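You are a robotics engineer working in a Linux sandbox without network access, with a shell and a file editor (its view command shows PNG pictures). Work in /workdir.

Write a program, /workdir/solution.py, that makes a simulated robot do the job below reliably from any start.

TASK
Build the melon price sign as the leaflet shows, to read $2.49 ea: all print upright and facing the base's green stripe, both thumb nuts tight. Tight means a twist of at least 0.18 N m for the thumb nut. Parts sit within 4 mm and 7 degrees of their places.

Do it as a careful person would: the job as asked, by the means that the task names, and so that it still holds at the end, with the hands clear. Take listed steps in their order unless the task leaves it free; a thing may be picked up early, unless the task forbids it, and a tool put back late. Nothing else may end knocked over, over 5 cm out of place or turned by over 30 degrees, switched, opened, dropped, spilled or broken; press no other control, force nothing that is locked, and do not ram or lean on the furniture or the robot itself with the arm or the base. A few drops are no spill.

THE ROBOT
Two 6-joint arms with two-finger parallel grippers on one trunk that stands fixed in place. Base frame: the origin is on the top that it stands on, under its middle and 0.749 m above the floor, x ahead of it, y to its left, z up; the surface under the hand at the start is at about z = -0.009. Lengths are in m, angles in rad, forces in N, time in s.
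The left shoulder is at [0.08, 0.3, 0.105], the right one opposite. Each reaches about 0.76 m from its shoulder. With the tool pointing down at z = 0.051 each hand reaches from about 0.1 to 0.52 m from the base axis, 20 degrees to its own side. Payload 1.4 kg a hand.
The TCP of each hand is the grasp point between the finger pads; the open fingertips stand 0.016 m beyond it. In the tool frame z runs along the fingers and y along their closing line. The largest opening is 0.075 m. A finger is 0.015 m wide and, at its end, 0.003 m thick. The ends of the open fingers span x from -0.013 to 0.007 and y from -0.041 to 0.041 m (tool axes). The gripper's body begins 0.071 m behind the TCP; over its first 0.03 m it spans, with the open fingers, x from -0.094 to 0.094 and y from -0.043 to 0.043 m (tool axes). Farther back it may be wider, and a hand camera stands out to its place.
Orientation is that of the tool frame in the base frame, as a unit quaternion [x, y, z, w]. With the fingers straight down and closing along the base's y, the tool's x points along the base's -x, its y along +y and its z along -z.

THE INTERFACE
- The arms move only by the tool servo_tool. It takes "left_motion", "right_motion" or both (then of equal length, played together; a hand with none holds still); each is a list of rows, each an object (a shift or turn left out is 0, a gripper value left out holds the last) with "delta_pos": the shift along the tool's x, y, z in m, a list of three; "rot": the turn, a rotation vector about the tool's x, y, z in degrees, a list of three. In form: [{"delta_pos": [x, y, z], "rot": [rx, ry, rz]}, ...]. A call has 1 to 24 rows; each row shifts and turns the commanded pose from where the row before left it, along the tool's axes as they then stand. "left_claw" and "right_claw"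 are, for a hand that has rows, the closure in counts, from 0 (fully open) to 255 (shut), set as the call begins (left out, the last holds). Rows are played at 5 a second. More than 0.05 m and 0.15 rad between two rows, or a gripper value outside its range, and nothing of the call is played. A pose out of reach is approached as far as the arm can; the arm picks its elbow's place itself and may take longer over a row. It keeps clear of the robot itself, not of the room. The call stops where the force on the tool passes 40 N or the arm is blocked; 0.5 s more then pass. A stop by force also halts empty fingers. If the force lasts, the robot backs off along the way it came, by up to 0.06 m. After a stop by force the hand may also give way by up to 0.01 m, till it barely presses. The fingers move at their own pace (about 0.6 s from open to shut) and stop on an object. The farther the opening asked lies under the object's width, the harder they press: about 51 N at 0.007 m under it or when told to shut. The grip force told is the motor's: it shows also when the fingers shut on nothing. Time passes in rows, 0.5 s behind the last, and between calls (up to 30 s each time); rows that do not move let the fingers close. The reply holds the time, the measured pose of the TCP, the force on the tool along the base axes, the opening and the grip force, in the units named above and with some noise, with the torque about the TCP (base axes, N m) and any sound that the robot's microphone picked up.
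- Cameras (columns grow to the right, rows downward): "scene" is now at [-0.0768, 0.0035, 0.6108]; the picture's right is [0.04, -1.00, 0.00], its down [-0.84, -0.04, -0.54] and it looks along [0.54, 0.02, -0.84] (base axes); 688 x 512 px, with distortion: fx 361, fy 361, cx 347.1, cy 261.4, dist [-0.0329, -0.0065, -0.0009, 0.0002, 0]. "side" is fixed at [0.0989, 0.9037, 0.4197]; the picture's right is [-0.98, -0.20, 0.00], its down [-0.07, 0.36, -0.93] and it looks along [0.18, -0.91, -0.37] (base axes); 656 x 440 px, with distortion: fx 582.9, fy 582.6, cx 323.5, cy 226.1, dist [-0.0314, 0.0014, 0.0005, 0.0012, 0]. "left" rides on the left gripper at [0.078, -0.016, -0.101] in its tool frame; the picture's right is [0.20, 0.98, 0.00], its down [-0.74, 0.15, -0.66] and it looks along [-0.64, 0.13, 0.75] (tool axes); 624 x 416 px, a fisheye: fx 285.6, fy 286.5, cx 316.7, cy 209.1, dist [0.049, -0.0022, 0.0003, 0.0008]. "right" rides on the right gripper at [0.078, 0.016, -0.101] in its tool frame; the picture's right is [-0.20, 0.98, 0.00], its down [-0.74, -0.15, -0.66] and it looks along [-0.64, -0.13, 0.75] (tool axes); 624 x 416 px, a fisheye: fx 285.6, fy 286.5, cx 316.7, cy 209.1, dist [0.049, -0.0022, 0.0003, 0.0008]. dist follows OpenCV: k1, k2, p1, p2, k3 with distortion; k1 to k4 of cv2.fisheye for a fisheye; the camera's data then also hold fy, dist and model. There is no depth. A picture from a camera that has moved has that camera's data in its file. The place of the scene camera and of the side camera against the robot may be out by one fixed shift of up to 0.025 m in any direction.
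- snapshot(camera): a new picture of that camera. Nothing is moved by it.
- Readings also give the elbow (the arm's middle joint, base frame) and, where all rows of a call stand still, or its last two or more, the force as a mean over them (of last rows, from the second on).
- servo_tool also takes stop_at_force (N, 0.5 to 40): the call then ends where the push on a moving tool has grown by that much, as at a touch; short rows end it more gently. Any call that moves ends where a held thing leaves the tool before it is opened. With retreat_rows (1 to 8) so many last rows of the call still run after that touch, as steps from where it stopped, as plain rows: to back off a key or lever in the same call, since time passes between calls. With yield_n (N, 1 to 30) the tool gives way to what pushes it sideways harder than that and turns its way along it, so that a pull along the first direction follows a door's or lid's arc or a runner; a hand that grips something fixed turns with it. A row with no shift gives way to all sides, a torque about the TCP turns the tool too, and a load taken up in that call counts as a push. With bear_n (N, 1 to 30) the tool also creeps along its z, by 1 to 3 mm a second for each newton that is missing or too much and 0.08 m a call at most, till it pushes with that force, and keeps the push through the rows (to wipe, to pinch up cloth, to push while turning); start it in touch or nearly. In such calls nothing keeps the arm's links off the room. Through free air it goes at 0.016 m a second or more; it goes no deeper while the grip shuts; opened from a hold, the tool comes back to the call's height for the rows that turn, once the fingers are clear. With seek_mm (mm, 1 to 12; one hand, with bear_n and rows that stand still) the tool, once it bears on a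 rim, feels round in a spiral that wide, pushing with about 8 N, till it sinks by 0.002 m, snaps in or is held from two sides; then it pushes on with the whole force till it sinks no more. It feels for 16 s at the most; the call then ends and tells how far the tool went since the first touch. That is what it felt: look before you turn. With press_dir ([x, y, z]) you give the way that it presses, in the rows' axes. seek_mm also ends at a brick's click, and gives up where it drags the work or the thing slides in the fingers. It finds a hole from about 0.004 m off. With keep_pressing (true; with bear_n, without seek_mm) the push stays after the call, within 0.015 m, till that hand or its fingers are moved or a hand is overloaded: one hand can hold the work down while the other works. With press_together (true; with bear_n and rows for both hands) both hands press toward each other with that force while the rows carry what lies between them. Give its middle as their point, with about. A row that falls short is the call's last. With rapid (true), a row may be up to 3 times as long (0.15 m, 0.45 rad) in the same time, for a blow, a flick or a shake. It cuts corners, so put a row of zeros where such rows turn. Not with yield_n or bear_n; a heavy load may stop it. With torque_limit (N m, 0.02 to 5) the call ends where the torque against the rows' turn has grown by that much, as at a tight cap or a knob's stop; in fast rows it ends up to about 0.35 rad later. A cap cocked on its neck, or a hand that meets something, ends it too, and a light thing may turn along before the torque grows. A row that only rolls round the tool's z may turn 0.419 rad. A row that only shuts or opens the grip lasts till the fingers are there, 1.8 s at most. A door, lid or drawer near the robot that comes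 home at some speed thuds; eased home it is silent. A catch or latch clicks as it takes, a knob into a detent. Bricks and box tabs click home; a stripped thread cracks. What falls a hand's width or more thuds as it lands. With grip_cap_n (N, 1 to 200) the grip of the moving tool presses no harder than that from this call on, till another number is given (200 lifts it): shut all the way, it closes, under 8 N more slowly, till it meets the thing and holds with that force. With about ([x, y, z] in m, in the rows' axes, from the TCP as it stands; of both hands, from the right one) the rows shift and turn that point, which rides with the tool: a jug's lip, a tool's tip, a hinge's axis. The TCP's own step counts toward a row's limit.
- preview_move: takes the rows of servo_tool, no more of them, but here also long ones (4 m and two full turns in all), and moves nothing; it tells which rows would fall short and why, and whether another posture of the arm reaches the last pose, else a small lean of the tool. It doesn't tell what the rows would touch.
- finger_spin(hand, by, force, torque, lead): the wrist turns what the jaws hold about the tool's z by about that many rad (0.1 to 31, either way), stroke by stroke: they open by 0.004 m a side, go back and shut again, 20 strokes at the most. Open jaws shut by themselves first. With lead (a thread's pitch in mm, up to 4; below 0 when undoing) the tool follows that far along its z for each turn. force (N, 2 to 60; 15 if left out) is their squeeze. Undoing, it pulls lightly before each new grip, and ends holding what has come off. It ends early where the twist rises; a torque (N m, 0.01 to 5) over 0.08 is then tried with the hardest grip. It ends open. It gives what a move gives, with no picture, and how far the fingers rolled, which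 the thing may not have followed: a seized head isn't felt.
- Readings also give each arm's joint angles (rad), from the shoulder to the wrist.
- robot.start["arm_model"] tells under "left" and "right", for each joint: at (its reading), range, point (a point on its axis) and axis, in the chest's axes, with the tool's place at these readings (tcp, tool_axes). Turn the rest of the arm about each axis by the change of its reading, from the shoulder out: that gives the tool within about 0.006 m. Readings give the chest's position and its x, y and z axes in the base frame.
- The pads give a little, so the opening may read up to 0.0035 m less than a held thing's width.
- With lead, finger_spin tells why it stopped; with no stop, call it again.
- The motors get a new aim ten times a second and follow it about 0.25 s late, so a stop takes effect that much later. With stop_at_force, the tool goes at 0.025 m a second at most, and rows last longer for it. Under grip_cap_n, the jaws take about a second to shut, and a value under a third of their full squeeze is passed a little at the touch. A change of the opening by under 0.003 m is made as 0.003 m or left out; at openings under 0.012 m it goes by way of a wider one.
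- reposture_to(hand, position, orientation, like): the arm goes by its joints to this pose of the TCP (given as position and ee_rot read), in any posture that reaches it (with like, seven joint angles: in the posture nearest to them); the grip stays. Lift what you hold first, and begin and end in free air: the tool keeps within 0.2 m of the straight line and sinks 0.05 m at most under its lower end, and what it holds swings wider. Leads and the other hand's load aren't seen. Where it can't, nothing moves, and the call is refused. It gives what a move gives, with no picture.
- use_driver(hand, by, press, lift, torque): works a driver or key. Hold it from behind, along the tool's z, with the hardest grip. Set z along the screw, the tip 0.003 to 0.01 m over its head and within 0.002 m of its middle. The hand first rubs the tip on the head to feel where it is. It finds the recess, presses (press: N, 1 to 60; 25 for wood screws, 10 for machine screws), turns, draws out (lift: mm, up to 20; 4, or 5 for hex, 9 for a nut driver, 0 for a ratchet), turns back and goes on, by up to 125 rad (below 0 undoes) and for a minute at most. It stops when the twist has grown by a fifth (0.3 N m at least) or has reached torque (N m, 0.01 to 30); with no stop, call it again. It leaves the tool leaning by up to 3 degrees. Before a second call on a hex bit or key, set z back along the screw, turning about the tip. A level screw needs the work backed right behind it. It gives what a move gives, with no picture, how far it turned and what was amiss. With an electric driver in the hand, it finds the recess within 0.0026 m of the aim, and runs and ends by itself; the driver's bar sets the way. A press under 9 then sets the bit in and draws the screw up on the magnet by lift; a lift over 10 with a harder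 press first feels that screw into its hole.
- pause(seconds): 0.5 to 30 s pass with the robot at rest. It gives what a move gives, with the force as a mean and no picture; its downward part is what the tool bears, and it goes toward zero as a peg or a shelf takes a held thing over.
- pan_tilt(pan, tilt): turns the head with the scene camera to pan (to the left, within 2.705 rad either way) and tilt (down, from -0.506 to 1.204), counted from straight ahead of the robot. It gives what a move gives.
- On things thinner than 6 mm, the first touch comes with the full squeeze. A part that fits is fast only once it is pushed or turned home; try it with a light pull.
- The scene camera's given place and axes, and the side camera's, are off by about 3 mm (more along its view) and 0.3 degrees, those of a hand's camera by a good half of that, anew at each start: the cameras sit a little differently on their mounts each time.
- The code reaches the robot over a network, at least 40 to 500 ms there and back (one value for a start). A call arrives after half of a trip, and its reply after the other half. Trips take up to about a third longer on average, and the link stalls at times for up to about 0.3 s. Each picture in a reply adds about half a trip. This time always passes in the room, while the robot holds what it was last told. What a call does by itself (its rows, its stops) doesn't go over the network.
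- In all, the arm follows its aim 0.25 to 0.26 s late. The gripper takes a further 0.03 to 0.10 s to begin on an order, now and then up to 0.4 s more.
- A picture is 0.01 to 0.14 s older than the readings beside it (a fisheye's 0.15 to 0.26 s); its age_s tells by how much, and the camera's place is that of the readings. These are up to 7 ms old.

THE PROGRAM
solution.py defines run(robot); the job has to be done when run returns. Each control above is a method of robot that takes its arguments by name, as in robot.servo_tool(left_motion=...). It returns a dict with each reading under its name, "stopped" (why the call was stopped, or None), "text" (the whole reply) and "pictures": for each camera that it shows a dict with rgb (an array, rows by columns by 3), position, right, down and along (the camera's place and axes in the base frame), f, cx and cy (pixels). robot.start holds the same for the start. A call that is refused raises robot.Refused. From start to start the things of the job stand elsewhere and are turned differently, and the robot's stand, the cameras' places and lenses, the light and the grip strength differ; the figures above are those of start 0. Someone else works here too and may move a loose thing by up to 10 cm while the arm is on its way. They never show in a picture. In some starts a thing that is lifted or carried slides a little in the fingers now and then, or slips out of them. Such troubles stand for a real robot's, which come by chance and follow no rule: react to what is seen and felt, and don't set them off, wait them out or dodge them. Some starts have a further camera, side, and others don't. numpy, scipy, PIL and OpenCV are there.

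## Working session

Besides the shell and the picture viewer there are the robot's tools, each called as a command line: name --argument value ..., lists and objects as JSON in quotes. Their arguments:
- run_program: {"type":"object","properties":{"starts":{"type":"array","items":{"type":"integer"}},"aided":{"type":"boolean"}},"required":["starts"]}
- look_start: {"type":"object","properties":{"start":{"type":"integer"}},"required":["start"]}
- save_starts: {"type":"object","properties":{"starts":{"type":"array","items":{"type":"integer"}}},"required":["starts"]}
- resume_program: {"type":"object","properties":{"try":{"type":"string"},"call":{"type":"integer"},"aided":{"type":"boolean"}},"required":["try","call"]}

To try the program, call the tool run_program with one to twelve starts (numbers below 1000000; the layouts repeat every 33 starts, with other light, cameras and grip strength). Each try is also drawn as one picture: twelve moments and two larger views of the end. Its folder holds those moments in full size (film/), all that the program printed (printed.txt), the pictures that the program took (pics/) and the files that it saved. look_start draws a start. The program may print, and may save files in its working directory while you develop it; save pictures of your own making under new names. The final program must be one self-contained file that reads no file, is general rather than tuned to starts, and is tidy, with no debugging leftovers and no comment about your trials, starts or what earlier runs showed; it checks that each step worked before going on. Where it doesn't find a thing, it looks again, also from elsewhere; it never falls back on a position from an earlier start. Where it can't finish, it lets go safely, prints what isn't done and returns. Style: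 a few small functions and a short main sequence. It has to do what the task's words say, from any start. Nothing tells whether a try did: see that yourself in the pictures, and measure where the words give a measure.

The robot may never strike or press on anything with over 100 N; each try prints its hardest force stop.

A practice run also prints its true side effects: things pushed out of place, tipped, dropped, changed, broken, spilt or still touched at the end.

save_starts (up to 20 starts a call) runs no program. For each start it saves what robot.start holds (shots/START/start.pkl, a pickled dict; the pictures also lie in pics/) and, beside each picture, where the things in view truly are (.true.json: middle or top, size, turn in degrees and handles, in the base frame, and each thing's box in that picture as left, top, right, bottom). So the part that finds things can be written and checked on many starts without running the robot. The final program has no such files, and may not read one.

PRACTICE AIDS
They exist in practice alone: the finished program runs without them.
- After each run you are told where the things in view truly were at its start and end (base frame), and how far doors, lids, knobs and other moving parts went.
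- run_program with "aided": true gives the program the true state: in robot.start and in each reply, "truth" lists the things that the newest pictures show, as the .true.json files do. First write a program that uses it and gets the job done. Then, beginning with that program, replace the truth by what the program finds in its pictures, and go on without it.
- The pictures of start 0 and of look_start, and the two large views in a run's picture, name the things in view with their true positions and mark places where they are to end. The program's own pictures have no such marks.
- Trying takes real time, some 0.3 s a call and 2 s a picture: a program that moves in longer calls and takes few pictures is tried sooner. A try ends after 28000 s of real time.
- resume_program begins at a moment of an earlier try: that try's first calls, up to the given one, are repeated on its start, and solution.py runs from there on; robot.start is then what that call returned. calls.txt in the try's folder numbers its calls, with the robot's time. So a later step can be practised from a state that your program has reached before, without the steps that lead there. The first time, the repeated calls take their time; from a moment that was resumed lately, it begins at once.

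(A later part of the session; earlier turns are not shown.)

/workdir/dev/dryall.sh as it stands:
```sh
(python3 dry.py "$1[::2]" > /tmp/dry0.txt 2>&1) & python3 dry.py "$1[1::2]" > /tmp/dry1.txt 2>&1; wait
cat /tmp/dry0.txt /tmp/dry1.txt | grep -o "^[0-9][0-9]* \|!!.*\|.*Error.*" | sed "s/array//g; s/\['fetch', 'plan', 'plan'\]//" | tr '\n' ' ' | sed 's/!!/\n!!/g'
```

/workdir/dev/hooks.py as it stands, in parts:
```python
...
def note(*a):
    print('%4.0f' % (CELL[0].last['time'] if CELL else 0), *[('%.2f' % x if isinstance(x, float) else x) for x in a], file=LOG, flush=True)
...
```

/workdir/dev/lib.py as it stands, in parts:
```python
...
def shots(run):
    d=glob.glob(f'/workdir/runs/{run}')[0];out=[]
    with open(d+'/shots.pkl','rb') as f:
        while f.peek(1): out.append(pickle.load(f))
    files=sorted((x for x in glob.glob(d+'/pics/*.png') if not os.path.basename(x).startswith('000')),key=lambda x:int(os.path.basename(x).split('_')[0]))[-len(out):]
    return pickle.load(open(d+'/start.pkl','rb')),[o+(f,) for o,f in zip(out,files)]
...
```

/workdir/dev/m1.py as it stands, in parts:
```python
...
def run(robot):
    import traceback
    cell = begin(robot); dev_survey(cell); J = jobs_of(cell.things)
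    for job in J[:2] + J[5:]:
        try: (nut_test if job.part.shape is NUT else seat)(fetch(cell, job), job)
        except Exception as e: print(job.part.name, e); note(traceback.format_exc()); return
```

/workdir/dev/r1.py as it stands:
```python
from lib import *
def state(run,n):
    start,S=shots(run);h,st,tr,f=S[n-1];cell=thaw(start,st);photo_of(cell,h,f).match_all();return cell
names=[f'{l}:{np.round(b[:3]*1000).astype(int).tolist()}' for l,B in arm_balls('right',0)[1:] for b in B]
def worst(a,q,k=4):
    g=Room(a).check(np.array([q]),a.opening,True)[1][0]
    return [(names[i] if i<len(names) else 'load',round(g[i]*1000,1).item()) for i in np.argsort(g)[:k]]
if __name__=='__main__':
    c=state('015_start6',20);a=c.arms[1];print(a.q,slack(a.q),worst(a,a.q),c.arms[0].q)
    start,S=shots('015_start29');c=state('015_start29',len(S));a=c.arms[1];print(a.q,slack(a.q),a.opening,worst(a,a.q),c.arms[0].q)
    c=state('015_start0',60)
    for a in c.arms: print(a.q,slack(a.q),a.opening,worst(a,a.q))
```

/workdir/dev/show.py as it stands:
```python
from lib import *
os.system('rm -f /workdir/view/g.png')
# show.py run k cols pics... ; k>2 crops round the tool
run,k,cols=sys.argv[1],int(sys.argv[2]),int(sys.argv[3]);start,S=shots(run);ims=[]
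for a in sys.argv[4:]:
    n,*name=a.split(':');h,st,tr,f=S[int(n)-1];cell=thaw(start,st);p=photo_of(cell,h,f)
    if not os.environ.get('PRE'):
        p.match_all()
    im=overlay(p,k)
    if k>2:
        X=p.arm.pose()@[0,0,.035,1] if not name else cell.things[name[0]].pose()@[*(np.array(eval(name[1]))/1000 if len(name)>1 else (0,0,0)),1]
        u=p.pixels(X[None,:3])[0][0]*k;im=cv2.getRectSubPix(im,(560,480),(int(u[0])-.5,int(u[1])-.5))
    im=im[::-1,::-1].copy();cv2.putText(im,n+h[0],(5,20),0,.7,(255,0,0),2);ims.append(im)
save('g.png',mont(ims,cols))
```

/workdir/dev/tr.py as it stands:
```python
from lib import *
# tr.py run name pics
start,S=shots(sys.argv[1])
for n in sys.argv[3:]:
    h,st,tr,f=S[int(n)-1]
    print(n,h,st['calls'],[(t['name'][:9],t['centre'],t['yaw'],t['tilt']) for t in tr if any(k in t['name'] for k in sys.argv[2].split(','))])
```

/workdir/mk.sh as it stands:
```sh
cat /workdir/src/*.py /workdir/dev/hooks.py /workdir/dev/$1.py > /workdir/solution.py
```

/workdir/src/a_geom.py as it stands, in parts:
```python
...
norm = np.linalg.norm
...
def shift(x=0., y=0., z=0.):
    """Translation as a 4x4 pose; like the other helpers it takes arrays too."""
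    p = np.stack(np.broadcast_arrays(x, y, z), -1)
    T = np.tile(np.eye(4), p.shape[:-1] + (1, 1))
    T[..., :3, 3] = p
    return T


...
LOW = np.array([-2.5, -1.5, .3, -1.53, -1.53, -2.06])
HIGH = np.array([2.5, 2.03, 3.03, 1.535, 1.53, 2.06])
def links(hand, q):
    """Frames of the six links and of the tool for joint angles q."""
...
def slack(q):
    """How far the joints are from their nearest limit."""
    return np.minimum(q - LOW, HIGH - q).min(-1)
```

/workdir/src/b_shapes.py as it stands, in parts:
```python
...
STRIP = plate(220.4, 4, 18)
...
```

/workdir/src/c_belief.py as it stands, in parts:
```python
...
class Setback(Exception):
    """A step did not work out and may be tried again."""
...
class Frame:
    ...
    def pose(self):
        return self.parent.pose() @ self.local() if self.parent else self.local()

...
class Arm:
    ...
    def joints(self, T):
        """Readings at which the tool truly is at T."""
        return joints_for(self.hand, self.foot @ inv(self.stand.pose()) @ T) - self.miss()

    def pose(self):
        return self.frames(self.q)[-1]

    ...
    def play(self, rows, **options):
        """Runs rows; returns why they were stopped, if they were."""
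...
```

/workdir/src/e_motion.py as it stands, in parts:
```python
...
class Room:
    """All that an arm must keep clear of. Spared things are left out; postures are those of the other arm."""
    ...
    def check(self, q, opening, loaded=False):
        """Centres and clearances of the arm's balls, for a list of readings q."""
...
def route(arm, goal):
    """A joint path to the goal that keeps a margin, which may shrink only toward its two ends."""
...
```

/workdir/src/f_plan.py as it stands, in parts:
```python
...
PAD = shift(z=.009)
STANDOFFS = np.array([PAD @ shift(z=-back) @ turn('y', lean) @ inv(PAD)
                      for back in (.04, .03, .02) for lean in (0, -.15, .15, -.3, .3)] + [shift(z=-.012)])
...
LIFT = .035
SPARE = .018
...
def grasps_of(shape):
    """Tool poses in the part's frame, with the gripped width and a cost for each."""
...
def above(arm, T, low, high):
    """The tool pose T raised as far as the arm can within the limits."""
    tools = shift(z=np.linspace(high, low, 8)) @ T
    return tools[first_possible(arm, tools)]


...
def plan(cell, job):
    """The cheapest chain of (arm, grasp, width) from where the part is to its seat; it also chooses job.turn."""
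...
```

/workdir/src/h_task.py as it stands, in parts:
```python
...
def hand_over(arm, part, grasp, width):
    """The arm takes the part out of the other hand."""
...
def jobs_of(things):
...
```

View /workdir/runs/015_start0/film.png

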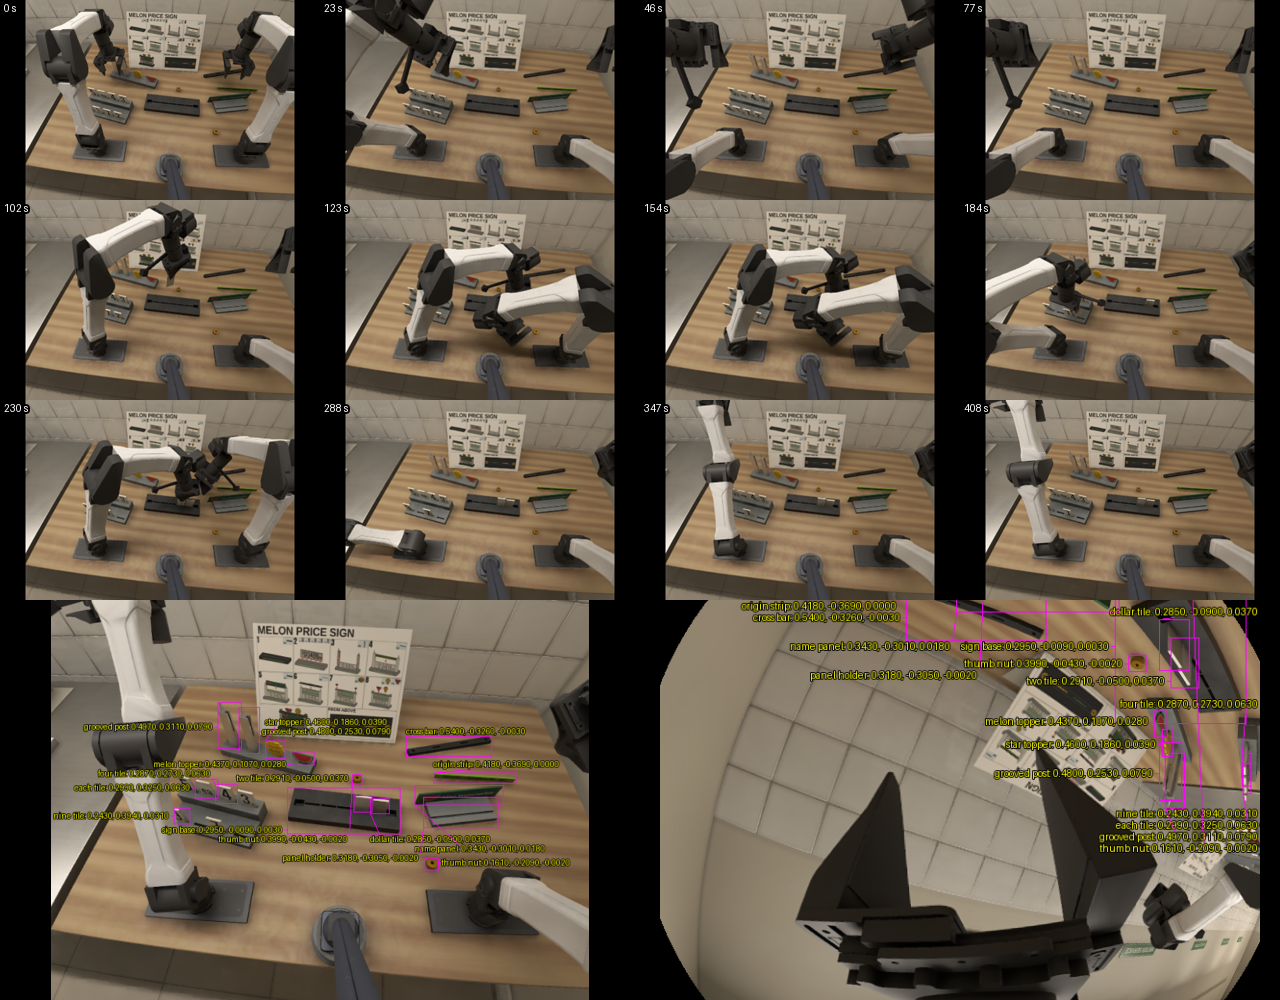

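```bash
cd /workdir/dev && cat > r2.py <<'E'
from r1 import *
import lib
def trav(a,q):
    t=time.time();p=route(a,np.clip(q,LOW,HIGH));print(a.hand,q,len(p),round(time.time()-t,1),worst(a,q,2));raise Setback('x')
lib.travel=trav;lib.make_way=lambda *a:None
c=state('015_start6',20);job=jobs_of(c.things)[0]
for k in range(8):
    ch=plan(c,job)
    try: hand_over(c.arms[0],job.part,*ch[1][1:])
    except Setback as e: pass
start,S=shots('015_start8');c=state('015_start8',len(S));job=jobs_of(c.things)[7]
poses,widths,_=grasps_of(STRIP)
for a in c.arms:
  for way in (job.way(),shift(z=np.array([0,.015,LIFT]))@job.part.pose()):
    room=Room(a,[job.part],postures=[]);q=[a.joints(T@poses) for T in way[:-1]]+[a.joints(way[0]@poses@STANDOFFS[-1])];s=np.min([slack(x) for x in q],0)
    G=np.min([room.check(x,widths[0]+SPARE)[1] for x in q],0)
    for k in np.argsort(-np.minimum(s/10,G.min(1)))[:3]: print(a.hand,(poses[k]@PAD)[[0,2],3]*1000,np.degrees(np.arctan2(poses[k,2,0],-poses[k,2,2])).round(),'slack %.3f gap %.1f'%(s[k],G[k].min()*1000),names[G[k].argmin()],q[0][k])
print(start['text'])
E
python r2.py
```

```text
right [ 0.38  0.28  1.38  1.05  0.77 -1.68] 2 1.2 [('6:[-44, 0, -140]', 57.7), ('6:[-44, 0, -115]', 77.5)]
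right [ 0.8  -0.66  2.36 -0.    0.6   0.48] 3 0.2 [('6:[-44, 0, -140]', 78.3), ('6:[-44, 0, -115]', 100.6)]
right [ 0.5   0.13  1.28  0.99  0.5  -0.95] 2 0.6 [('6:[-44, 0, -140]', 62.9), ('6:[-44, 0, -115]', 85.0)]
right [ 0.4  -0.08  1.48  1.05  0.56 -0.86] 3 0.4 [('6:[-44, 0, -140]', 60.1), ('6:[-44, 0, -115]', 81.7)]
right [ 0.44 -0.03  1.32  1.14  0.53 -0.9 ] 2 0.5 [('6:[-44, 0, -140]', 57.1), ('6:[-44, 0, -115]', 78.7)]
right [ 0.52  0.08  1.33  0.99  0.49 -0.96] 3 0.2 [('6:[-44, 0, -140]', 63.0), ('6:[-44, 0, -115]', 85.2)]
right [ 0.62 -0.03  1.25  1.14  0.42 -1.05] 2 1.6 [('6:[-44, 0, -140]', 58.4), ('6:[-44, 0, -115]', 80.8)]
right [ 0.32  0.18  1.28  0.84  0.78 -1.3 ] 3 0.2 [('6:[-44, 0, -140]', 63.9), ('6:[32, 0, -114]', 80.5)]
left [85. 12.] -40.0 slack 0.297 gap 11.4 6:[-8, -2, 9] [-1.18  0.71  1.08  0.63 -0.23 -0.24]
left [-45.  15.] -20.0 slack 0.202 gap 10.2 6:[55, 0, -112] [-1.12  0.51  1.27  0.98 -0.14 -0.36]
left [-45.  15.] -25.0 slack 0.366 gap 7.3 6:[32, 0, -114] [-1.11  0.43  1.41  0.85 -0.18 -0.36]
left [ 0. 15.] -25.0 slack -0.072 gap -4.7 6:[2, 5, -16] [-1.33  1.35  0.23  1.23 -0.36 -0.8 ]
left [ 0. 15.] -20.0 slack -0.072 gap -5.1 6:[0, 7, -28] [-1.35  1.35  0.23  1.28 -0.3  -0.81]
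left [ 0. 11.] -25.0 slack -0.072 gap -5.8 6:[-6, 15, -57] [-1.33  1.36  0.23  1.22 -0.36 -0.8 ]
right [-45.  15.] 20.0 slack 0.138 gap 12.2 6:[-4, 2, 14] [ 0.47 -0.19  2.21  0.99  0.3  -1.92]
right [-45.  15.] -15.0 slack 0.171 gap 12.1 6:[5, -2, 14] [ 0.79 -0.01  1.92  1.06  0.17  0.9 ]
right [-45.  15.] 25.0 slack 0.180 gap 12.1 6:[-4, 2, 14] [ 0.41 -0.2   2.26  0.94  0.38 -1.88]
right [45. 15.] 0.0 slack 0.255 gap 0.6 6:[-4, -2, 14] [-0.79  0.04  2.21  0.94 -0.05  1.8 ]
right [45. 15.] 0.0 slack 0.528 gap 0.6 6:[5, 2, 14] [-1.1   0.13  2.09  0.95 -0.06 -1.03]
right [ 0. 15.] 0.0 slack 0.432 gap 0.3 6:[-4, -2, 14] [-0.61  0.03  2.22  0.94 -0.04  1.63]
time: 0.0
left_position: [0.3983, 0.2944, 0.1122]
left_ee_rot: [0.0, 1.0, -0.005, -0.006]
left_contact_force: [0.3, 0.3, -0.4]
left_wrist_torque: [0.03, -0.01, 0.0]
left_grip_width: 0.0751
left_finger_force: 0.1
left_joint angles: [0.01, 0.442, 0.0, 1.335, 1.377, 1.56, 0.01]
left_elbow: [0.193, 0.299, 0.344]
right_position: [0.3968, -0.2955, 0.1187]
right_ee_rot: [-0.008, 1.0, 0.005, -0.017]
right_contact_force: [-0.3, 0.6, 0.0]
right_wrist_torque: [-0.03, -0.01, 0.02]
right_grip_width: 0.0751
right_finger_force: 0.0
right_joint angles: [0.009, 0.461, 0.0, 1.286, 1.429, 1.56, -0.007]
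right_elbow: [0.198, -0.2991, 0.3409]
chest position: [-0.0001, 0.0, 0.1051]
chest axes: [[1.0, 0.0, 0.0], [0.0, 1.0, 0.0], [0.0, 0.0, 1.0]]
```

```bash
cd /workdir && ./ed <<'E'
@@ a span
def slack(q):
==
def beads(
==
def wrist_radius(q):
    """How far the wrist is in front of the arm's upright axis; near it the arm can't be steered."""
    fore = q[..., 1] + q[..., 2]
    return .02 + .264 * np.sin(q[..., 1]) + .245 * np.sin(fore) - .06 * np.cos(fore) + .074 * np.sin(fore + q[..., 3])


def slack(q):
    """How far the joints are from their nearest limit."""
    return np.minimum(np.minimum(q - LOW, HIGH - q).min(-1), 8 * (wrist_radius(q) - .05))


@@ a sub
         (6, beads((10, 0, -115), (55, 0, -112), 16, 3))]
==
         (6, beads((-2, 0, -83), (-84, 0, -83), 13, 7)),
         (6, beads((10, 0, -115), (55, 0, -112), 16, 3))]
@@ e span
    def free(a, b):
==
    trees = 
==
    def free(a, b, margin=.025, growth=.15):
        for step in (.2, .025):
            q = np.linspace(a, b, int(np.abs(b - a).max() / step) + 3)
            centres, gaps = room.check(q, arm.opening, True)
            away = norm(centres[:, None] - end_centres, axis=-1)
            if wrist_radius(q).min() < .04 or (gaps < np.minimum(margin, (.7 * end_gaps - .001 + growth * away).min(1))).any():
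                return False
        return True

    if free(arm.q, goal):
        return [goal]
@@ e sub
                if free(path[-1], via):
==
                if free(path[-1], via, growth=.06):
@@ e sub
        margin, boldness = .025 - attempt * 3e-5, min(1, .15 + attempt / 80)
==
        caution, boldness = (.025 - attempt * 3e-5, .15 - attempt * 2e-4), min(1, .15 + attempt / 80)
@@ e sub
if free(path[-1], via)), None))
==
if free(path[-1], via, *caution)), None))
@@ f sub
for x in (-45, 0, 45) for z in (11, 15)]
==
for x in (-45, 0, 45) for z in (11, 15, 17.5)]
@@ f sub
STRIP: [(x, z, .5 * (x == 0) + (z > 11))
==
STRIP: [(x, z, .5 * (x == 0) + (z - 11) / 4)
@@ h sub
above(arm, arm.pose(), .018, LIFT)):
==
above(arm, arm.pose(), .03, .06)):
@@ c sub
        stopped = self.play(rows, **options)
        if stopped:
            raise Setback(stopped)
==
        stopped = self.play(rows, **options)
        if stopped or np.abs(self.q - path[-1]).max() > .15:
            self.aim = links(self.hand, self.q)[-1]
            raise Setback(stopped or f'the {self.hand} arm fell short')
@@ hooks.py sub
                if 'sound' in l or 'heard' in l: note(l)
==
                if l.strip() and not l.startswith(('time', 'left_', 'right_', 'chest', 'head')): note(l[:200])
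E
cat dryall.sh; sh dryall.sh "[0,6,8,29]"; sh mk.sh m1
```

```text
FAILED end a span def beads(
FAILED 0 a sub          (6, beads((10, 0, -115), (55, 0, -112), 16, 3))]cat: dryall.sh: No such file or directory
sh: dryall.sh: No such file or directory
```

```bash
cd /workdir && ./ed <<'E'
@@ a span
def slack(q):
==
==
def wrist_radius(q):
    """How far the wrist is in front of the arm's upright axis; near it the arm can't be steered."""
    fore = q[..., 1] + q[..., 2]
    return .02 + .264 * np.sin(q[..., 1]) + .245 * np.sin(fore) - .06 * np.cos(fore) + .074 * np.sin(fore + q[..., 3])


def slack(q):
    """How far the joints are from their nearest limit."""
    return np.minimum(np.minimum(q - LOW, HIGH - q).min(-1), 8 * (wrist_radius(q) - .05))

@@ b sub
         (6, beads((10, 0, -115), (55, 0, -112), 16, 3))]
==
         (6, beads((-2, 0, -83), (-84, 0, -83), 13, 7)),
         (6, beads((10, 0, -115), (55, 0, -112), 16, 3))]
E
tail -c 200 src/a_geom.py; head -5 src/b_shapes.py; cd dev; cat dryall.sh; sh dryall.sh "[0,6,8,29]"; cd ..; sh mk.sh m1
```

```text
 + .074 * np.sin(fore + q[..., 3])


def slack(q):
    """How far the joints are from their nearest limit."""
    return np.minimum(np.minimum(q - LOW, HIGH - q).min(-1), 8 * (wrist_radius(q) - .05))


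def beads(a, b, radius, count):
    """A row of balls (x, y, z, radius), given in mm."""
    return np.c_[np.linspace(a, b, count), np.full(count, radius)] * MM
(python3 dry.py "$1[::2]" > /tmp/dry0.txt 2>&1) & python3 dry.py "$1[1::2]" > /tmp/dry1.txt 2>&1; wait
cat /tmp/dry0.txt /tmp/dry1.txt | grep -o "^[0-9][0-9]* \|!!.*\|.*Error.*" | sed "s/array//g; s/\['fetch', 'plan', 'plan'\]//" | tr '\n' ' ' | sed 's/!!/\n!!/g'
0  8  6  29  
```

```bash
cd /workdir && sed -i 's/for job in J\[:2\] + J\[5:\]:/for job in J[5:]:/' dev/m1.py && sh mk.sh m1
```

```text
(no output)
```

run_program --starts '[20,8,1,2,10]' --aided true

```text
start 20: the program ran to its end; ended at 407 s after 393 calls; force stops 0; side effects: sign strip is still touched; picture: runs/016_start20/film.png
truly, at the start (base frame, m): sign base middle [0.293, -0.047, 0.005], turned -104.0 degrees; nine tile middle [0.196, 0.352, 0.033], turned -77.0 degrees; dollar tile middle [0.208, 0.299, 0.033], turned -77.0 degrees; two tile middle [0.232, 0.194, 0.033], turned -77.0 degrees; each tile middle [0.276, 0.315, 0.065], turned -77.0 degrees; four tile middle [0.288, 0.262, 0.065], turned -77.0 degrees; grooved post middle [0.445, 0.318, 0.081], turned -88.0 degrees; grooved post middle [0.447, 0.258, 0.081], turned -88.0 degrees; origin strip middle [0.449, -0.247, 0.002], turned 104.0 degrees; name panel middle [0.259, -0.404, 0.021], turned -108.0 degrees; cross bar middle [0.364, -0.41, -0.001], turned -95.0 degrees; melon topper middle [0.451, 0.106, 0.03], turned -88.0 degrees; star topper middle [0.449, 0.188, 0.042], turned -88.0 degrees; thumb nut middle [0.158, 0.043, 0.001], turned -63.0 degrees; thumb nut middle [0.149, -0.102, 0.001], turned -176.0 degrees; three tile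 middle [0.3, 0.209, 0.065], turned -77.0 degrees
truly, at the end (base frame, m): sign base middle [0.293, -0.047, 0.005], turned -104.0 degrees; nine tile middle [0.196, 0.352, 0.033], turned -77.0 degrees; dollar tile middle [0.208, 0.299, 0.033], turned -77.0 degrees; two tile middle [0.232, 0.194, 0.033], turned -77.0 degrees; each tile middle [0.276, 0.315, 0.065], turned -77.0 degrees; four tile middle [0.288, 0.262, 0.065], turned -77.0 degrees; grooved post middle [0.321, 0.066, 0.081], turned -104.0 degrees; grooved post middle [0.266, -0.162, 0.082], turned 76.0 degrees; origin strip middle [0.292, -0.058, 0.154], turned -105.0 degrees; name panel middle [0.259, -0.404, 0.021], turned -108.0 degrees; cross bar middle [0.364, -0.41, -0.001], turned -95.0 degrees; melon topper middle [0.451, 0.106, 0.03], turned -88.0 degrees; star topper middle [0.448, 0.188, 0.042], turned -88.0 degrees; thumb nut middle [0.158, 0.043, 0.001], turned -63.0 degrees; thumb nut middle [0.149, -0.102, 0.001], turned -176.0 degrees; three tile middle [0.3, 0.209, 0.065], turned -77.0 degrees
origin strip the origin strip does not go in

start 8: the program ran to its end; ended at 824 s after 635 calls; force stops 0; side effects: none; picture: runs/016_start8/film.png
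truly, at the start (base frame, m): sign base middle [0.257, -0.149, 0.005], turned -87.0 degrees; nine tile middle [0.222, 0.219, 0.033], turned -91.0 degrees; dollar tile middle [0.221, 0.165, 0.033], turned -91.0 degrees; two tile middle [0.219, 0.057, 0.033], turned -91.0 degrees; each tile middle [0.291, 0.164, 0.065], turned -91.0 degrees; four tile middle [0.29, 0.11, 0.065], turned -91.0 degrees; grooved post middle [0.384, 0.15, 0.081], turned -89.0 degrees; grooved post middle [0.385, 0.09, 0.081], turned -89.0 degrees; origin strip middle [0.23, -0.484, 0.01], turned -127.0 degrees; name panel middle [0.27, -0.514, 0.02], turned -127.0 degrees; cross bar middle [0.406, -0.38, -0.001], turned -87.0 degrees; melon topper middle [0.388, -0.062, 0.03], turned -89.0 degrees; star topper middle [0.386, 0.02, 0.041], turned -89.0 degrees; thumb nut middle [0.375, -0.147, 0.0], turned 75.0 degrees; thumb nut middle [0.118, -0.124, 0.0], turned -83.0 degrees; five tile middle [0.292, 0.218, 0.065], turned -91.0 degrees
truly, at the end (base frame, m): sign base middle [0.257, -0.149, 0.005], turned -87.0 degrees; nine tile middle [0.222, 0.219, 0.033], turned -91.0 degrees; dollar tile middle [0.221, 0.165, 0.033], turned -91.0 degrees; two tile middle [0.219, 0.057, 0.033], turned -91.0 degrees; each tile middle [0.291, 0.164, 0.065], turned -91.0 degrees; four tile middle [0.29, 0.11, 0.065], turned -91.0 degrees; grooved post middle [0.251, -0.033, 0.081], turned -88.0 degrees; grooved post middle [0.263, -0.264, 0.081], turned 93.0 degrees; origin strip middle [0.257, -0.149, 0.083], turned -87.0 degrees; name panel middle [0.257, -0.148, 0.115], turned -87.0 degrees; cross bar middle [0.258, -0.149, 0.146], turned 93.0 degrees; melon topper middle [0.387, -0.063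, 0.03], turned -89.0 degrees; star topper middle [0.386, 0.019, 0.041], turned -89.0 degrees; thumb nut middle [0.251, -0.03, 0.165], turned -6.0 degrees; thumb nut middle [0.118, -0.124, 0.0], turned -83.0 degrees; three tile middle [0.289, 0.056, 0.065], turned -91.0 degrees
nut 1 'Thing' object has no attribute 'cell'

start 1: the program ran to its end; ended at 349 s after 272 calls; force stops 0; side effects: none; picture: runs/016_start1/film.png
truly, at the start (base frame, m): sign base middle [0.289, 0.038, 0.011], turned -80.0 degrees; nine tile middle [0.203, 0.394, 0.039], turned -95.0 degrees; dollar tile middle [0.199, 0.34, 0.039], turned -95.0 degrees; two tile middle [0.19, 0.232, 0.039], turned -95.0 degrees; each tile middle [0.269, 0.334, 0.071], turned -95.0 degrees; four tile middle [0.264, 0.281, 0.071], turned -95.0 degrees; grooved post middle [0.452, 0.333, 0.087], turned -83.0 degrees; grooved post middle [0.459, 0.273, 0.087], turned -83.0 degrees; origin strip middle [0.427, -0.266, 0.008], turned -94.0 degrees; name panel middle [0.321, -0.28, 0.027], turned -86.0 degrees; cross bar middle [0.483, -0.349, 0.005], turned 92.0 degrees; melon topper middle [0.477, 0.123, 0.036], turned -83.0 degrees; star topper middle [0.467, 0.204, 0.048], turned -83.0 degrees; thumb nut middle [0.192, -0.226, 0.007], turned -101.0 degrees; thumb nut middle [0.416, -0.089, 0.007], turned 27.0 degrees; panel holder middle [0.296, -0.281, 0.006], turned -86.0 degrees
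truly, at the end (base frame, m): sign base middle [0.289, 0.038, 0.011], turned -80.0 degrees; nine tile middle [0.203, 0.394, 0.039], turned -95.0 degrees; dollar tile middle [0.199, 0.34, 0.039], turned -95.0 degrees; two tile middle [0.19, 0.232, 0.039], turned -95.0 degrees; each tile middle [0.269, 0.334, 0.071], turned -95.0 degrees; four tile middle [0.264, 0.281, 0.071], turned -95.0 degrees; grooved post middle [0.268, 0.152, 0.087], turned -80.0 degrees; grooved post middle [0.31, -0.076, 0.087], turned 100.0 degrees; origin strip middle [0.425, -0.268, 0.008], turned -93.0 degrees; name panel middle [0.321, -0.28, 0.027], turned -86.0 degrees; cross bar middle [0.483, -0.349, 0.005], turned 92.0 degrees; melon topper middle [0.475, 0.123, 0.036], turned -81.0 degrees; star topper middle [0.462, 0.204, 0.048], turned -81.0 degrees; thumb nut middle [0.192, -0.226, 0.007], turned -101.0 degrees; thumb nut middle [0.416, -0.089, 0.007], turned 27.0 degrees; panel holder middle [0.296, -0.281, 0.006], turned -86.0 degrees
origin strip stopped in row 5 (right hand): the held thing left the tool; the commanded pose is now the measured one

start 2: the program ran to its end; ended at 572 s after 506 calls; force stops 0; side effects: sign panel is still touched; picture: runs/016_start2/film.png
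truly, at the start (base frame, m): sign base middle [0.339, -0.183, 0.008], turned -81.0 degrees; nine tile middle [0.226, 0.177, 0.036], turned -101.0 degrees; dollar tile middle [0.216, 0.124, 0.036], turned -101.0 degrees; two tile middle [0.195, 0.018, 0.036], turned -101.0 degrees; each tile middle [0.284, 0.11, 0.068], turned -101.0 degrees; four tile middle [0.274, 0.057, 0.068], turned -101.0 degrees; grooved post middle [0.435, 0.137, 0.084], turned -70.0 degrees; grooved post middle [0.456, 0.081, 0.084], turned -70.0 degrees; origin strip middle [0.174, -0.426, 0.005], turned -113.0 degrees; name panel middle [0.373, -0.544, 0.023], turned -81.0 degrees; cross bar middle [0.486, -0.55, 0.002], turned -72.0 degrees; melon topper middle [0.509, -0.061, 0.033], turned -70.0 degrees; star topper middle [0.48, 0.016, 0.044], turned -70.0 degrees; thumb nut middle [0.449, -0.266, 0.003], turned -50.0 degrees; thumb nut middle [0.175, -0.169, 0.003], turned 71.0 degrees; five tile middle [0.295, 0.163, 0.068], turned -101.0 degrees
truly, at the end (base frame, m): sign base middle [0.339, -0.183, 0.008], turned -81.0 degrees; nine tile middle [0.226, 0.177, 0.036], turned -101.0 degrees; dollar tile middle [0.216, 0.124, 0.036], turned -101.0 degrees; two tile middle [0.195, 0.018, 0.036], turned -101.0 degrees; each tile middle [0.284, 0.11, 0.068], turned -101.0 degrees; four tile middle [0.274, 0.057, 0.068], turned -101.0 degrees; grooved post middle [0.321, -0.069, 0.084], turned -81.0 degrees; grooved post middle [0.356, -0.298, 0.084], turned 99.0 degrees; origin strip middle [0.339, -0.183, 0.086], turned -81.0 degrees; name panel middle [0.344, -0.182, 0.171], turned -83.0 degrees; cross bar middle [0.486, -0.55, 0.002], turned -72.0 degrees; melon topper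 middle [0.509, -0.062, 0.033], turned -69.0 degrees; star topper middle [0.48, 0.015, 0.044], turned -69.0 degrees; thumb nut middle [0.449, -0.266, 0.003], turned -50.0 degrees; thumb nut middle [0.175, -0.169, 0.003], turned 71.0 degrees; three tile middle [0.264, 0.004, 0.068], turned -101.0 degrees
name panel the name panel does not go in

start 10: the program ran to its end; ended at 548 s after 499 calls; force stops 0; side effects: sign panel is still touched; picture: runs/016_start10/film.png
truly, at the start (base frame, m): sign base middle [0.253, -0.091, 0.005], turned 67.0 degrees; nine tile middle [0.21, 0.271, 0.033], turned -76.0 degrees; dollar tile middle [0.223, 0.219, 0.033], turned -76.0 degrees; two tile middle [0.249, 0.114, 0.033], turned -76.0 degrees; each tile middle [0.291, 0.235, 0.065], turned -76.0 degrees; four tile middle [0.304, 0.183, 0.065], turned -76.0 degrees; grooved post middle [0.422, 0.218, 0.081], turned -88.0 degrees; grooved post middle [0.424, 0.158, 0.081], turned -88.0 degrees; origin strip middle [0.22, -0.258, 0.002], turned -1.0 degrees; name panel middle [0.298, -0.392, 0.02], turned -74.0 degrees; cross bar middle [0.422, -0.246, -0.001], turned -79.0 degrees; melon topper middle [0.43, 0.006, 0.03], turned -88.0 degrees; star topper middle [0.427, 0.088, 0.041], turned -88.0 degrees; thumb nut middle [0.565, -0.269, 0.0], turned -105.0 degrees; thumb nut middle [0.442, -0.068, 0.0], turned -59.0 degrees; five tile middle [0.278, 0.288, 0.065], turned -76.0 degrees
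truly, at the end (base frame, m): sign base middle [0.253, -0.091, 0.005], turned 67.0 degrees; nine tile middle [0.21, 0.271, 0.033], turned -76.0 degrees; dollar tile middle [0.223, 0.219, 0.033], turned -76.0 degrees; two tile middle [0.249, 0.114, 0.033], turned -76.0 degrees; each tile middle [0.291, 0.235, 0.065], turned -76.0 degrees; four tile middle [0.304, 0.183, 0.065], turned -76.0 degrees; grooved post middle [0.208, -0.201, 0.081], turned 67.0 degrees; grooved post middle [0.299, 0.018, 0.081], turned -113.0 degrees; origin strip middle [0.254, -0.091, 0.083], turned 67.0 degrees; name panel middle [0.255, -0.095, 0.137], turned 66.0 degrees; cross bar middle [0.422, -0.246, -0.001], turned -79.0 degrees; melon topper middle [0.429, 0.007, 0.03], turned -87.0 degrees; star topper middle [0.425, 0.089, 0.041], turned -87.0 degrees; thumb nut middle [0.565, -0.269, 0.0], turned -105.0 degrees; thumb nut middle [0.442, -0.068, 0.0], turned -59.0 degrees; seven tile middle [0.236, 0.166, 0.033], turned -76.0 degrees
name panel the name panel sticks
```

```bash
cd /workdir && grep -A62 -m1 "PLAN origin" runs/016_start20/log.txt | cut -c1-150 | sed 's/ sd .*//'; echo; grep -A12 -m1 "PLAN origin" runs/016_start1/log.txt | cut -c1-150;
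```

```text
 274 PLAN origin strip call 240 [('right', [0.045, 0.011], -15)] 0.19
 274 left joints allow a turn about the tool's z of: [1.571, -1.047]
 279 right joints allow a turn about the tool's z of: [2.269, -1.92]
 280 right joints allow a turn about the tool's z of: [0.349, -3.84]
 286 taken
 286   pic 65 r [-0.1  0.2 -0.1] base:74/120
 286 right joints allow a turn about the tool's z of: [0.349, -3.84]
 287 right joints allow a turn about the tool's z of: [0.349, -3.84]
 289 taken
 289   pic 66 r [ 0.3 -0.4  0.1] base:70/116
 289 right joints allow a turn about the tool's z of: [0.349, -3.665]
 291 taken
 291   pic 67 r [0.3 0.1 0. ] base:54/92
 291 right joints allow a turn about the tool's z of: [0.349, -3.665]
 292 right joints allow a turn about the tool's z of: [0.349, -3.665]
 294 GRIP 3.50
 294 right joints allow a turn about the tool's z of: [0.349, -3.665]
 295 right joints allow a turn about the tool's z of: [0.349, -3.665]
 299 taken
 299   pic 68 r [-0.1  0.4  0.2] instrip:149/153 base:58/94
 299 PLAN origin strip call 258 [('right', [0.045, 0.009], -15)] 0.09
 299 right joints allow a turn about the tool's z of: [2.793, -1.396]
 306 taken
 306   pic 69 r [-0.6  0.8  0.3] base:176/178 instrip:127/153
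 306    .. [ 0.3 -0.5 30.3] [ 1.8 -0.3 32.1] [2.7, 1.5, 2.6]
 306 right joints allow a turn about the tool's z of: [2.793, -1.396]
 307 right joints allow a turn about the tool's z of: [2.793, -1.396]
 308 left joints allow a turn about the tool's z of: [1.571, -1.047]
 310 left joints allow a turn about the tool's z of: [0.873, -3.316]
 316 taken
 316   pic 70 r [ 0.4 -0.4 -0.2] base:167/179 instrip:102/153
 317 taken
 317    moved origin strip [ 70.  199.   41.9 199. ] [-11.   -2.   -0.8 -16.3  25.5  35.9]
 317   pic 71 l [-0.   0.4 -0.3] base:23/27 instrip:184/199
 317    .. [-12.1  -5.   20.9] [-13.4   2.    6. ] [2.5, 2.1, 0.8]
 317 STEP (1,)
 317 right joints allow a turn about the tool's z of: [2.793, -1.396]
 320 taken
 320   pic 72 r [-0.1  0.1  0.1] base:146/154 instrip:41/131
 321 taken
 321   pic 73 l [0.1 0.1 0. ] base:23/27 instrip:180/194
 321    .. [-2.7 -1.  15. ] [-5.2 -0.4  2.6] [2.0, 1.9, 1.4]
 321 right joints allow a turn about the tool's z of: [2.793, -1.396]
 322 right joints allow a turn about the tool's z of: [2.793, -1.396]
 324 taken
 324    moved origin strip [ 78.  127.   70.1 134. ] [  3.    1.    4.3  -6.1  25.9 -26.1]
 324   pic 74 r [-0.1  0.  -0.1] base:145/153 post2:46/99 instrip:83/134
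 326 taken
 326   pic 75 l [-0.   0.1 -0.1] base:23/27 instrip:178/198
 326    .. [ 3.6  1.8 13.8] [ 1.2 -2.2  4.1] [0.4, 1.0, 0.2]
 326 right joints allow a turn about the tool's z of: [2.793, -1.396]
 328 taken
 328   pic 76 r [ 0.  -0.2 -0.1] base:140/149 instrip:71/132
 329 taken
 329   pic 77 l [0.  0.  0.2] base:23/27 instrip:171/196
 329    .. [ 0.1  2.6 15. ] [-2.6  0.9  2.5] [2.6, 1.4, 1.9]
 329 right joints allow a turn about the tool's z of: [2.793, -1.396]
 331 taken
 331   pic 78 r [ 0.4 -0.1  0. ] base:144/150 instrip:76/130
 333 taken
 333   pic 79 l [0.  0.  0.1] base:23/27 instrip:175/194
 333    .. [ 0.8  0.1 13.1] [-2.5  0.3  1.7] [2.2, 1.1, 1.5]
 333 down -0.33

 321 PLAN origin strip call 255 [('right', [0.045, 0.015], -25)] 0.18
 321 left joints allow a turn about the tool's z of: [1.222, -0.873]
 326 right joints allow a turn about the tool's z of: [0.524, -3.84]
 327 right joints allow a turn about the tool's z of: [3.84, -0.349]
 334 taken
 334    moved origin strip [ 70. 144.  31. 150.] [ 0.7  1.7  0.  -0.  -0.  18.4]
 334   pic 73 r [ 0.7 -0.2  0.7] base:59/63
 334 right joints allow a turn about the tool's z of: [3.84, -0.349]
 336 right joints allow a turn about the tool's z of: [3.84, -0.349]
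 338 taken
 338   pic 74 r [ 0.1 -0.4  0. ] base:55/59
 338 right joints allow a turn about the tool's z of: [3.84, -0.349]
 341 taken
```

```bash
cd /workdir && grep -A200 -m1 "PLAN name" runs/016_start2/log.txt | grep -v " pic " | cut -c1-150 | sed 's/ sd .*//' | head -50; echo;  grep -A200 -m1 "PLAN name" runs/016_start10/log.txt | grep -v " pic " | cut -c1-150 | sed 's/ sd .*//' | head -48
```

```text
 426 PLAN name panel call 365 [('right', [-0.045, 0.026], 10)] 0.07
 426 left joints allow a turn about the tool's z of: [0.873, -0.175]
 431 right joints allow a turn about the tool's z of: [1.396, -2.793]
 436 taken
 436 right joints allow a turn about the tool's z of: [1.396, -2.793]
 439 taken
 439 right joints allow a turn about the tool's z of: [1.222, -2.793]
 441 taken
 441 right joints allow a turn about the tool's z of: [1.222, -2.793]
 443 right joints allow a turn about the tool's z of: [1.222, -2.793]
 444 right joints allow a turn about the tool's z of: [1.222, -2.793]
 444 right joints allow a turn about the tool's z of: [1.222, -2.793]
 445 right joints allow a turn about the tool's z of: [1.222, -2.793]
 447 GRIP 3.70
 447 right joints allow a turn about the tool's z of: [1.222, -2.793]
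 448 right joints allow a turn about the tool's z of: [1.222, -2.793]
 452 taken
 452 PLAN name panel call 384 [('right', [-0.045, 0.024], 10)] 0.04
 452 right joints allow a turn about the tool's z of: [0.175, -0.873]
 458 taken
 458    .. [ 6.3  0.6 14.7] [ 4.8 -0.2 17.4] [3.0, -0.1, 1.4]
 458 right joints allow a turn about the tool's z of: [0.175, -0.873]
 459 right joints allow a turn about the tool's z of: [0.175, -1.047]
 460 right joints allow a turn about the tool's z of: [0.175, -0.873]
 461 right joints allow a turn about the tool's z of: [0.175, -0.524]
 462 left joints allow a turn about the tool's z of: [1.571, -2.618]
 469 left joints allow a turn about the tool's z of: [0.698, -0.873]
 473 taken
 475 taken
 475    .. [-0.8  0.3 10.7] [-1.9 -1.2 18.2] [-3.5, -1.5, -2.3]
 475 STEP (-1,)
 475 right joints allow a turn about the tool's z of: [0.175, -1.222]
 478 taken
 480 taken
 480    .. [0.5 0.4 4.4] [-0.3  0.4 14.4] [0.8, 1.6, 1.4]
 480 down 1.00
 480 right joints allow a turn about the tool's z of: [0.175, -1.745]
 482 taken
 484 taken
 484    .. [ 1.2 -0.3  0.5] [ 0.6 -0.1 11.5] [3.0, 1.0, 1.6]
 484 down -1.00
 484 right joints allow a turn about the tool's z of: [0.175, -4.014]
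 487 taken
 489 taken
 489    .. [ 0.7 -0.5 -0.9] [ 0.4  0.4 10.2] [2.5, 0.9, 0.3]
 489 down -3.00
 489 right joints allow a turn about the tool's z of: [0.175, -4.014]
 491 taken
 493 taken
 493    .. [ 0.6 -0.4 -1. ] [0.8 0.5 9.6] [2.1, 1.7, 1.5]

 437 PLAN name panel call 388 [('right', [0.045, 0.026], -20)] 0.09
 437 left joints allow a turn about the tool's z of: [1.222, -0.175]
 441 right joints allow a turn about the tool's z of: [1.047, -3.142]
 447 taken
 447 right joints allow a turn about the tool's z of: [1.047, -3.142]
 448 right joints allow a turn about the tool's z of: [1.047, -3.142]
 450 taken
 450 right joints allow a turn about the tool's z of: [1.047, -3.142]
 452 taken
 452 right joints allow a turn about the tool's z of: [1.222, -3.142]
 454 right joints allow a turn about the tool's z of: [1.222, -3.142]
 454 right joints allow a turn about the tool's z of: [1.222, -3.142]
 455 right joints allow a turn about the tool's z of: [1.222, -3.142]
 456 right joints allow a turn about the tool's z of: [1.222, -3.142]
 458 GRIP 3.70
 458 right joints allow a turn about the tool's z of: [1.222, -3.142]
 459 right joints allow a turn about the tool's z of: [1.222, -3.142]
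 463 taken
 463 PLAN name panel call 408 [('right', [0.046, 0.024], -22)] 0.05
 463 right joints allow a turn about the tool's z of: [2.443, -1.745]
 470 taken
 470    moved name panel [ 93.  175.   76.6 172. ] [  0.4  -1.2   1.4 -32.6 -12.9   4.1]
 470    .. [-0.7 -4.3 30.8] [ 0.8 -6.6 32.5] [0.2, -0.3, 0.2]
 470 right joints allow a turn about the tool's z of: [2.443, -1.745]
 471 right joints allow a turn about the tool's z of: [2.443, -1.745]
 472 right joints allow a turn about the tool's z of: [2.443, -1.745]
 473 right joints allow a turn about the tool's z of: [2.443, -1.745]
 474 left joints allow a turn about the tool's z of: [3.665, -0.698]
 480 taken
 482 taken
 482    moved name panel [195.  338.  136.3 344. ] [ 2.1  1.2 -4.  43.2 -9.   2.4]
 482    .. [ 3.7 -0.1  5.2] [ 3.7  1.5 19. ] [2.3, 3.0, 1.1]
 482 STEP (-1,)
 482 right joints allow a turn about the tool's z of: [2.443, -1.745]
 485 taken
 485    moved name panel [ 91.  176.   87.6 172. ] [ -0.3  -1.2   3.1 -39.3   9.6  -2.3]
 486 taken
 486    .. [ 0.4 -0.8  3.7] [ 0.2 -2.9 16.6] [2.8, 0.4, 1.5]
 486 down 1.00
 486 right joints allow a turn about the tool's z of: [2.443, -1.745]
 489 taken
 490 taken
 490    .. [2.1 0.9 1.8] [ 1.9  0.2 13.6] [-1.2, -1.8, -1.0]
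 490 down -1.00
 490 right joints allow a turn about the tool's z of: [2.443, -1.745]
 493 taken
 494 taken
 494    .. [ 2.3  0.8 -0.7] [ 2.2  0.  11.4] [-0.1, 0.2, 0.4]
```

```bash
cd /workdir && sed -i "s/if l.strip() and not l.startswith(('time', 'left_', 'right_', 'chest', 'head'))/if l.strip() and 'joints allow' not in l and not l.startswith(('time', 'left_', 'right_', 'chest', 'head ', 'taken'))/" dev/hooks.py && sed -i '/joints allow/d;/ taken$/d' runs/016*/log.txt && cat > lg <<'E'
#!/bin/sh
# lg RUN pattern n [nopic]
grep -A400 -m1 "$2" /workdir/runs/$1/log.txt | grep -v "${4:-zzzz}" | head -$3 | sed 's/ sd .*//; s/  */ /g' | cut -c1-150
E
chmod +x lg; ./lg 016_start1 "pic 74" 8; cd dev; python tr.py 016_start20 strip,grooved 67 68 69 70 71 72; PRE=1 python show.py 016_start20 2 1 70 71
```

```text
 338 pic 74 r [ 0.1 -0.4 0. ] base:55/59
 341 pic 75 r [ 0.8 0.3 -0. ] base:37/46
 345 GRIP 3.60
 346 STOP stopped in row 5 (right hand): the held thing left the tool; the commanded pose is now the measured one
 346 stopped in row 5 (right hand): the held thing left the tool; the commanded pose is now the measured one
 349 Traceback (most recent call last):
 File "solution.py", line 1460, in run
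 try: (nut_test if job.part.shape is NUT else seat)(fetch(cell, job), job)
67 right 252 [('grooved p', [0.321, 0.066, 0.081], -104.0, 0), ('grooved p', [0.266, -0.16, 0.081], 76.0, 0), ('origin st', [0.449, -0.247, 0.002], 104.0, 0)]
68 right 258 [('grooved p', [0.321, 0.066, 0.081], -104.0, 0), ('grooved p', [0.266, -0.16, 0.081], 76.0, 0), ('origin st', [0.45, -0.247, 0.058], 104.0, 0)]
69 right 261 [('grooved p', [0.321, 0.066, 0.081], -104.0, 0), ('grooved p', [0.266, -0.16, 0.081], 76.0, 0), ('origin st', [0.293, -0.048, 0.18], -104.0, 1)]
70 right 267 [('grooved p', [0.321, 0.066, 0.081], -104.0, 0), ('grooved p', [0.266, -0.16, 0.081], 76.0, 0), ('origin st', [0.295, -0.046, 0.162], -104.0, 3)]
71 left 269 [('grooved p', [0.321, 0.066, 0.081], -104.0, 0), ('grooved p', [0.266, -0.16, 0.081], 76.0, 0), ('origin st', [0.295, -0.046, 0.162], -104.0, 3)]
72 right 272 [('grooved p', [0.321, 0.066, 0.081], -104.0, 0), ('grooved p', [0.266, -0.161, 0.081], 76.0, 1), ('origin st', [0.293, -0.055, 0.157], -106.0, 2)]
```

View /workdir/view/g.png

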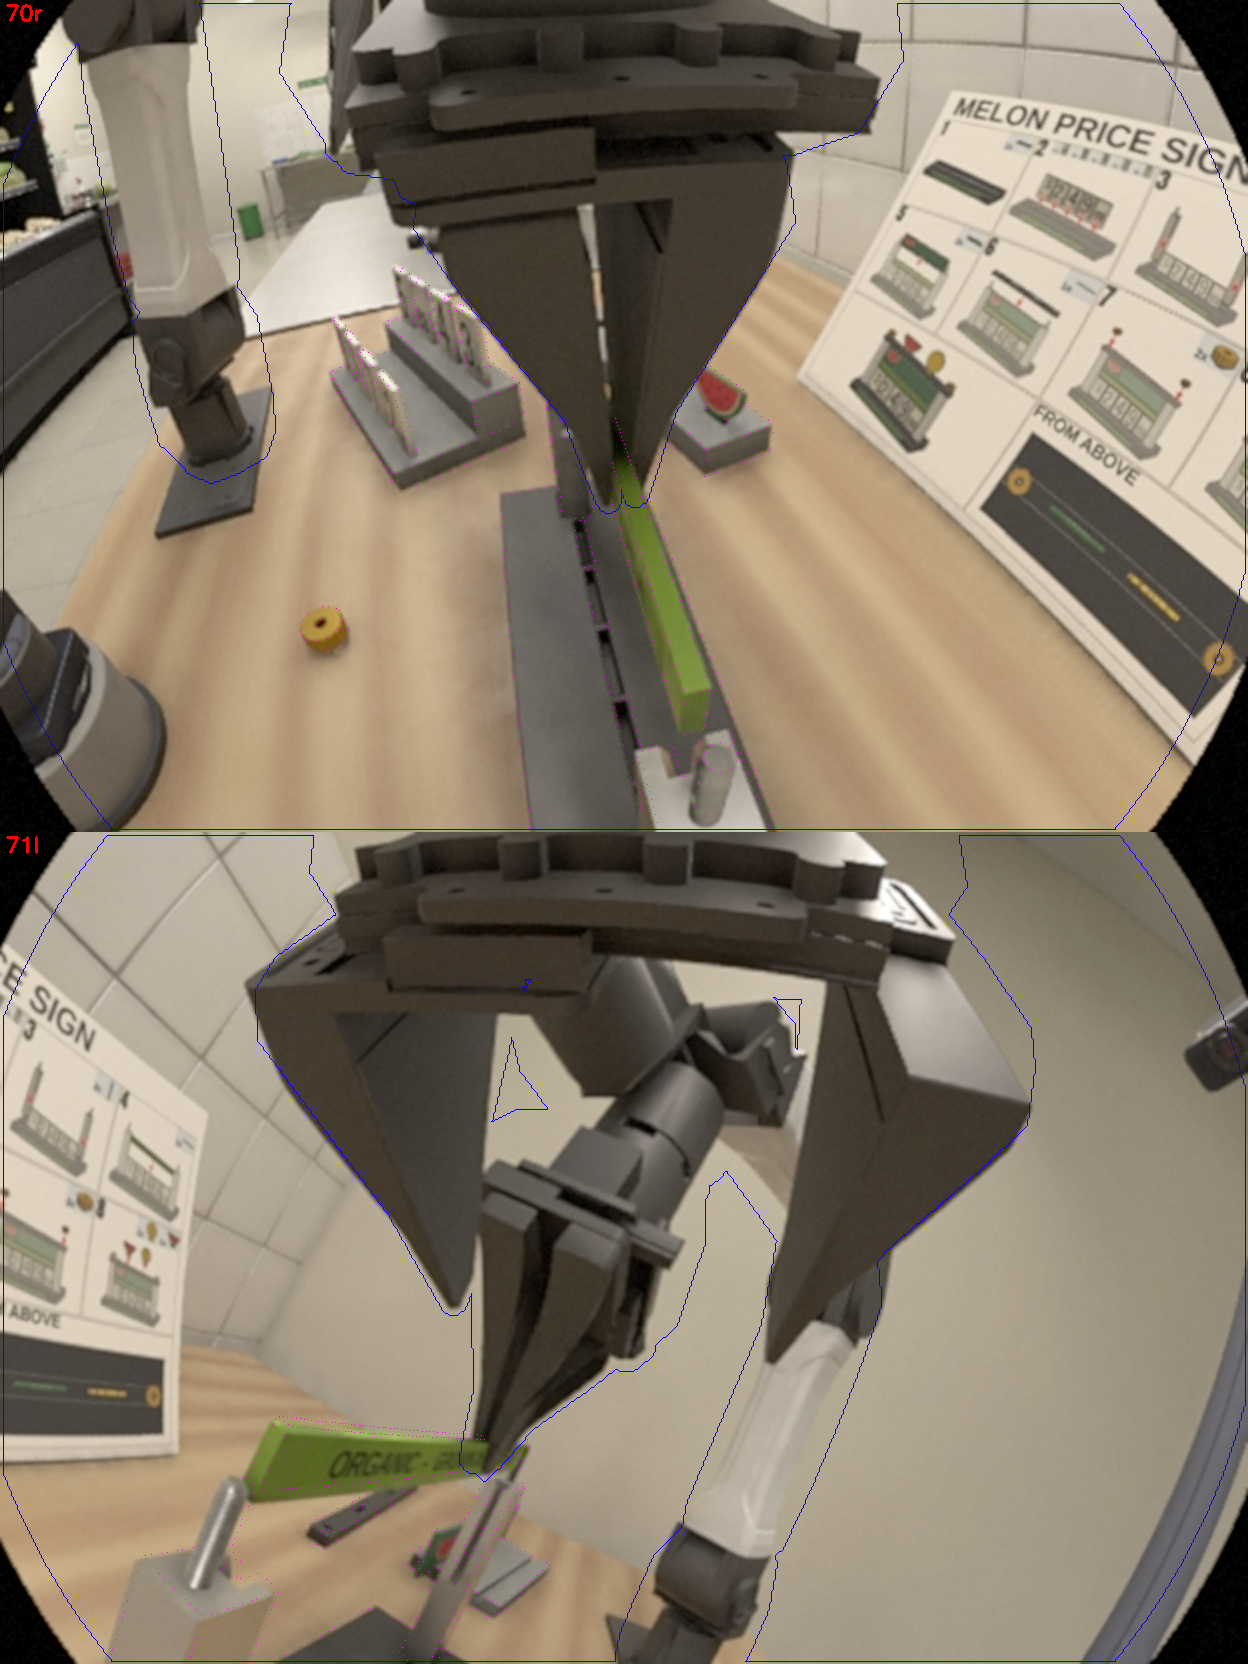

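```bash
cd /workdir/dev; PRE=1 python show.py 016_start20 4 3 "71:origin strip:(-108,0,-5)" "70:origin strip:(108,0,0)" "69:origin strip:(108,0,0)"; cp ../view/g.png /tmp/a.png;  python show.py 016_start20 4 3 "71:origin strip:(-108,0,-5)" "70:origin strip:(108,0,0)" "69:origin strip:(108,0,0)"; python -c "
import cv2,numpy as np
cv2.imwrite('../view/g.png',np.vstack([cv2.imread('/tmp/a.png'),cv2.imread('../view/g.png')]))"
```

```text
(no output)
```

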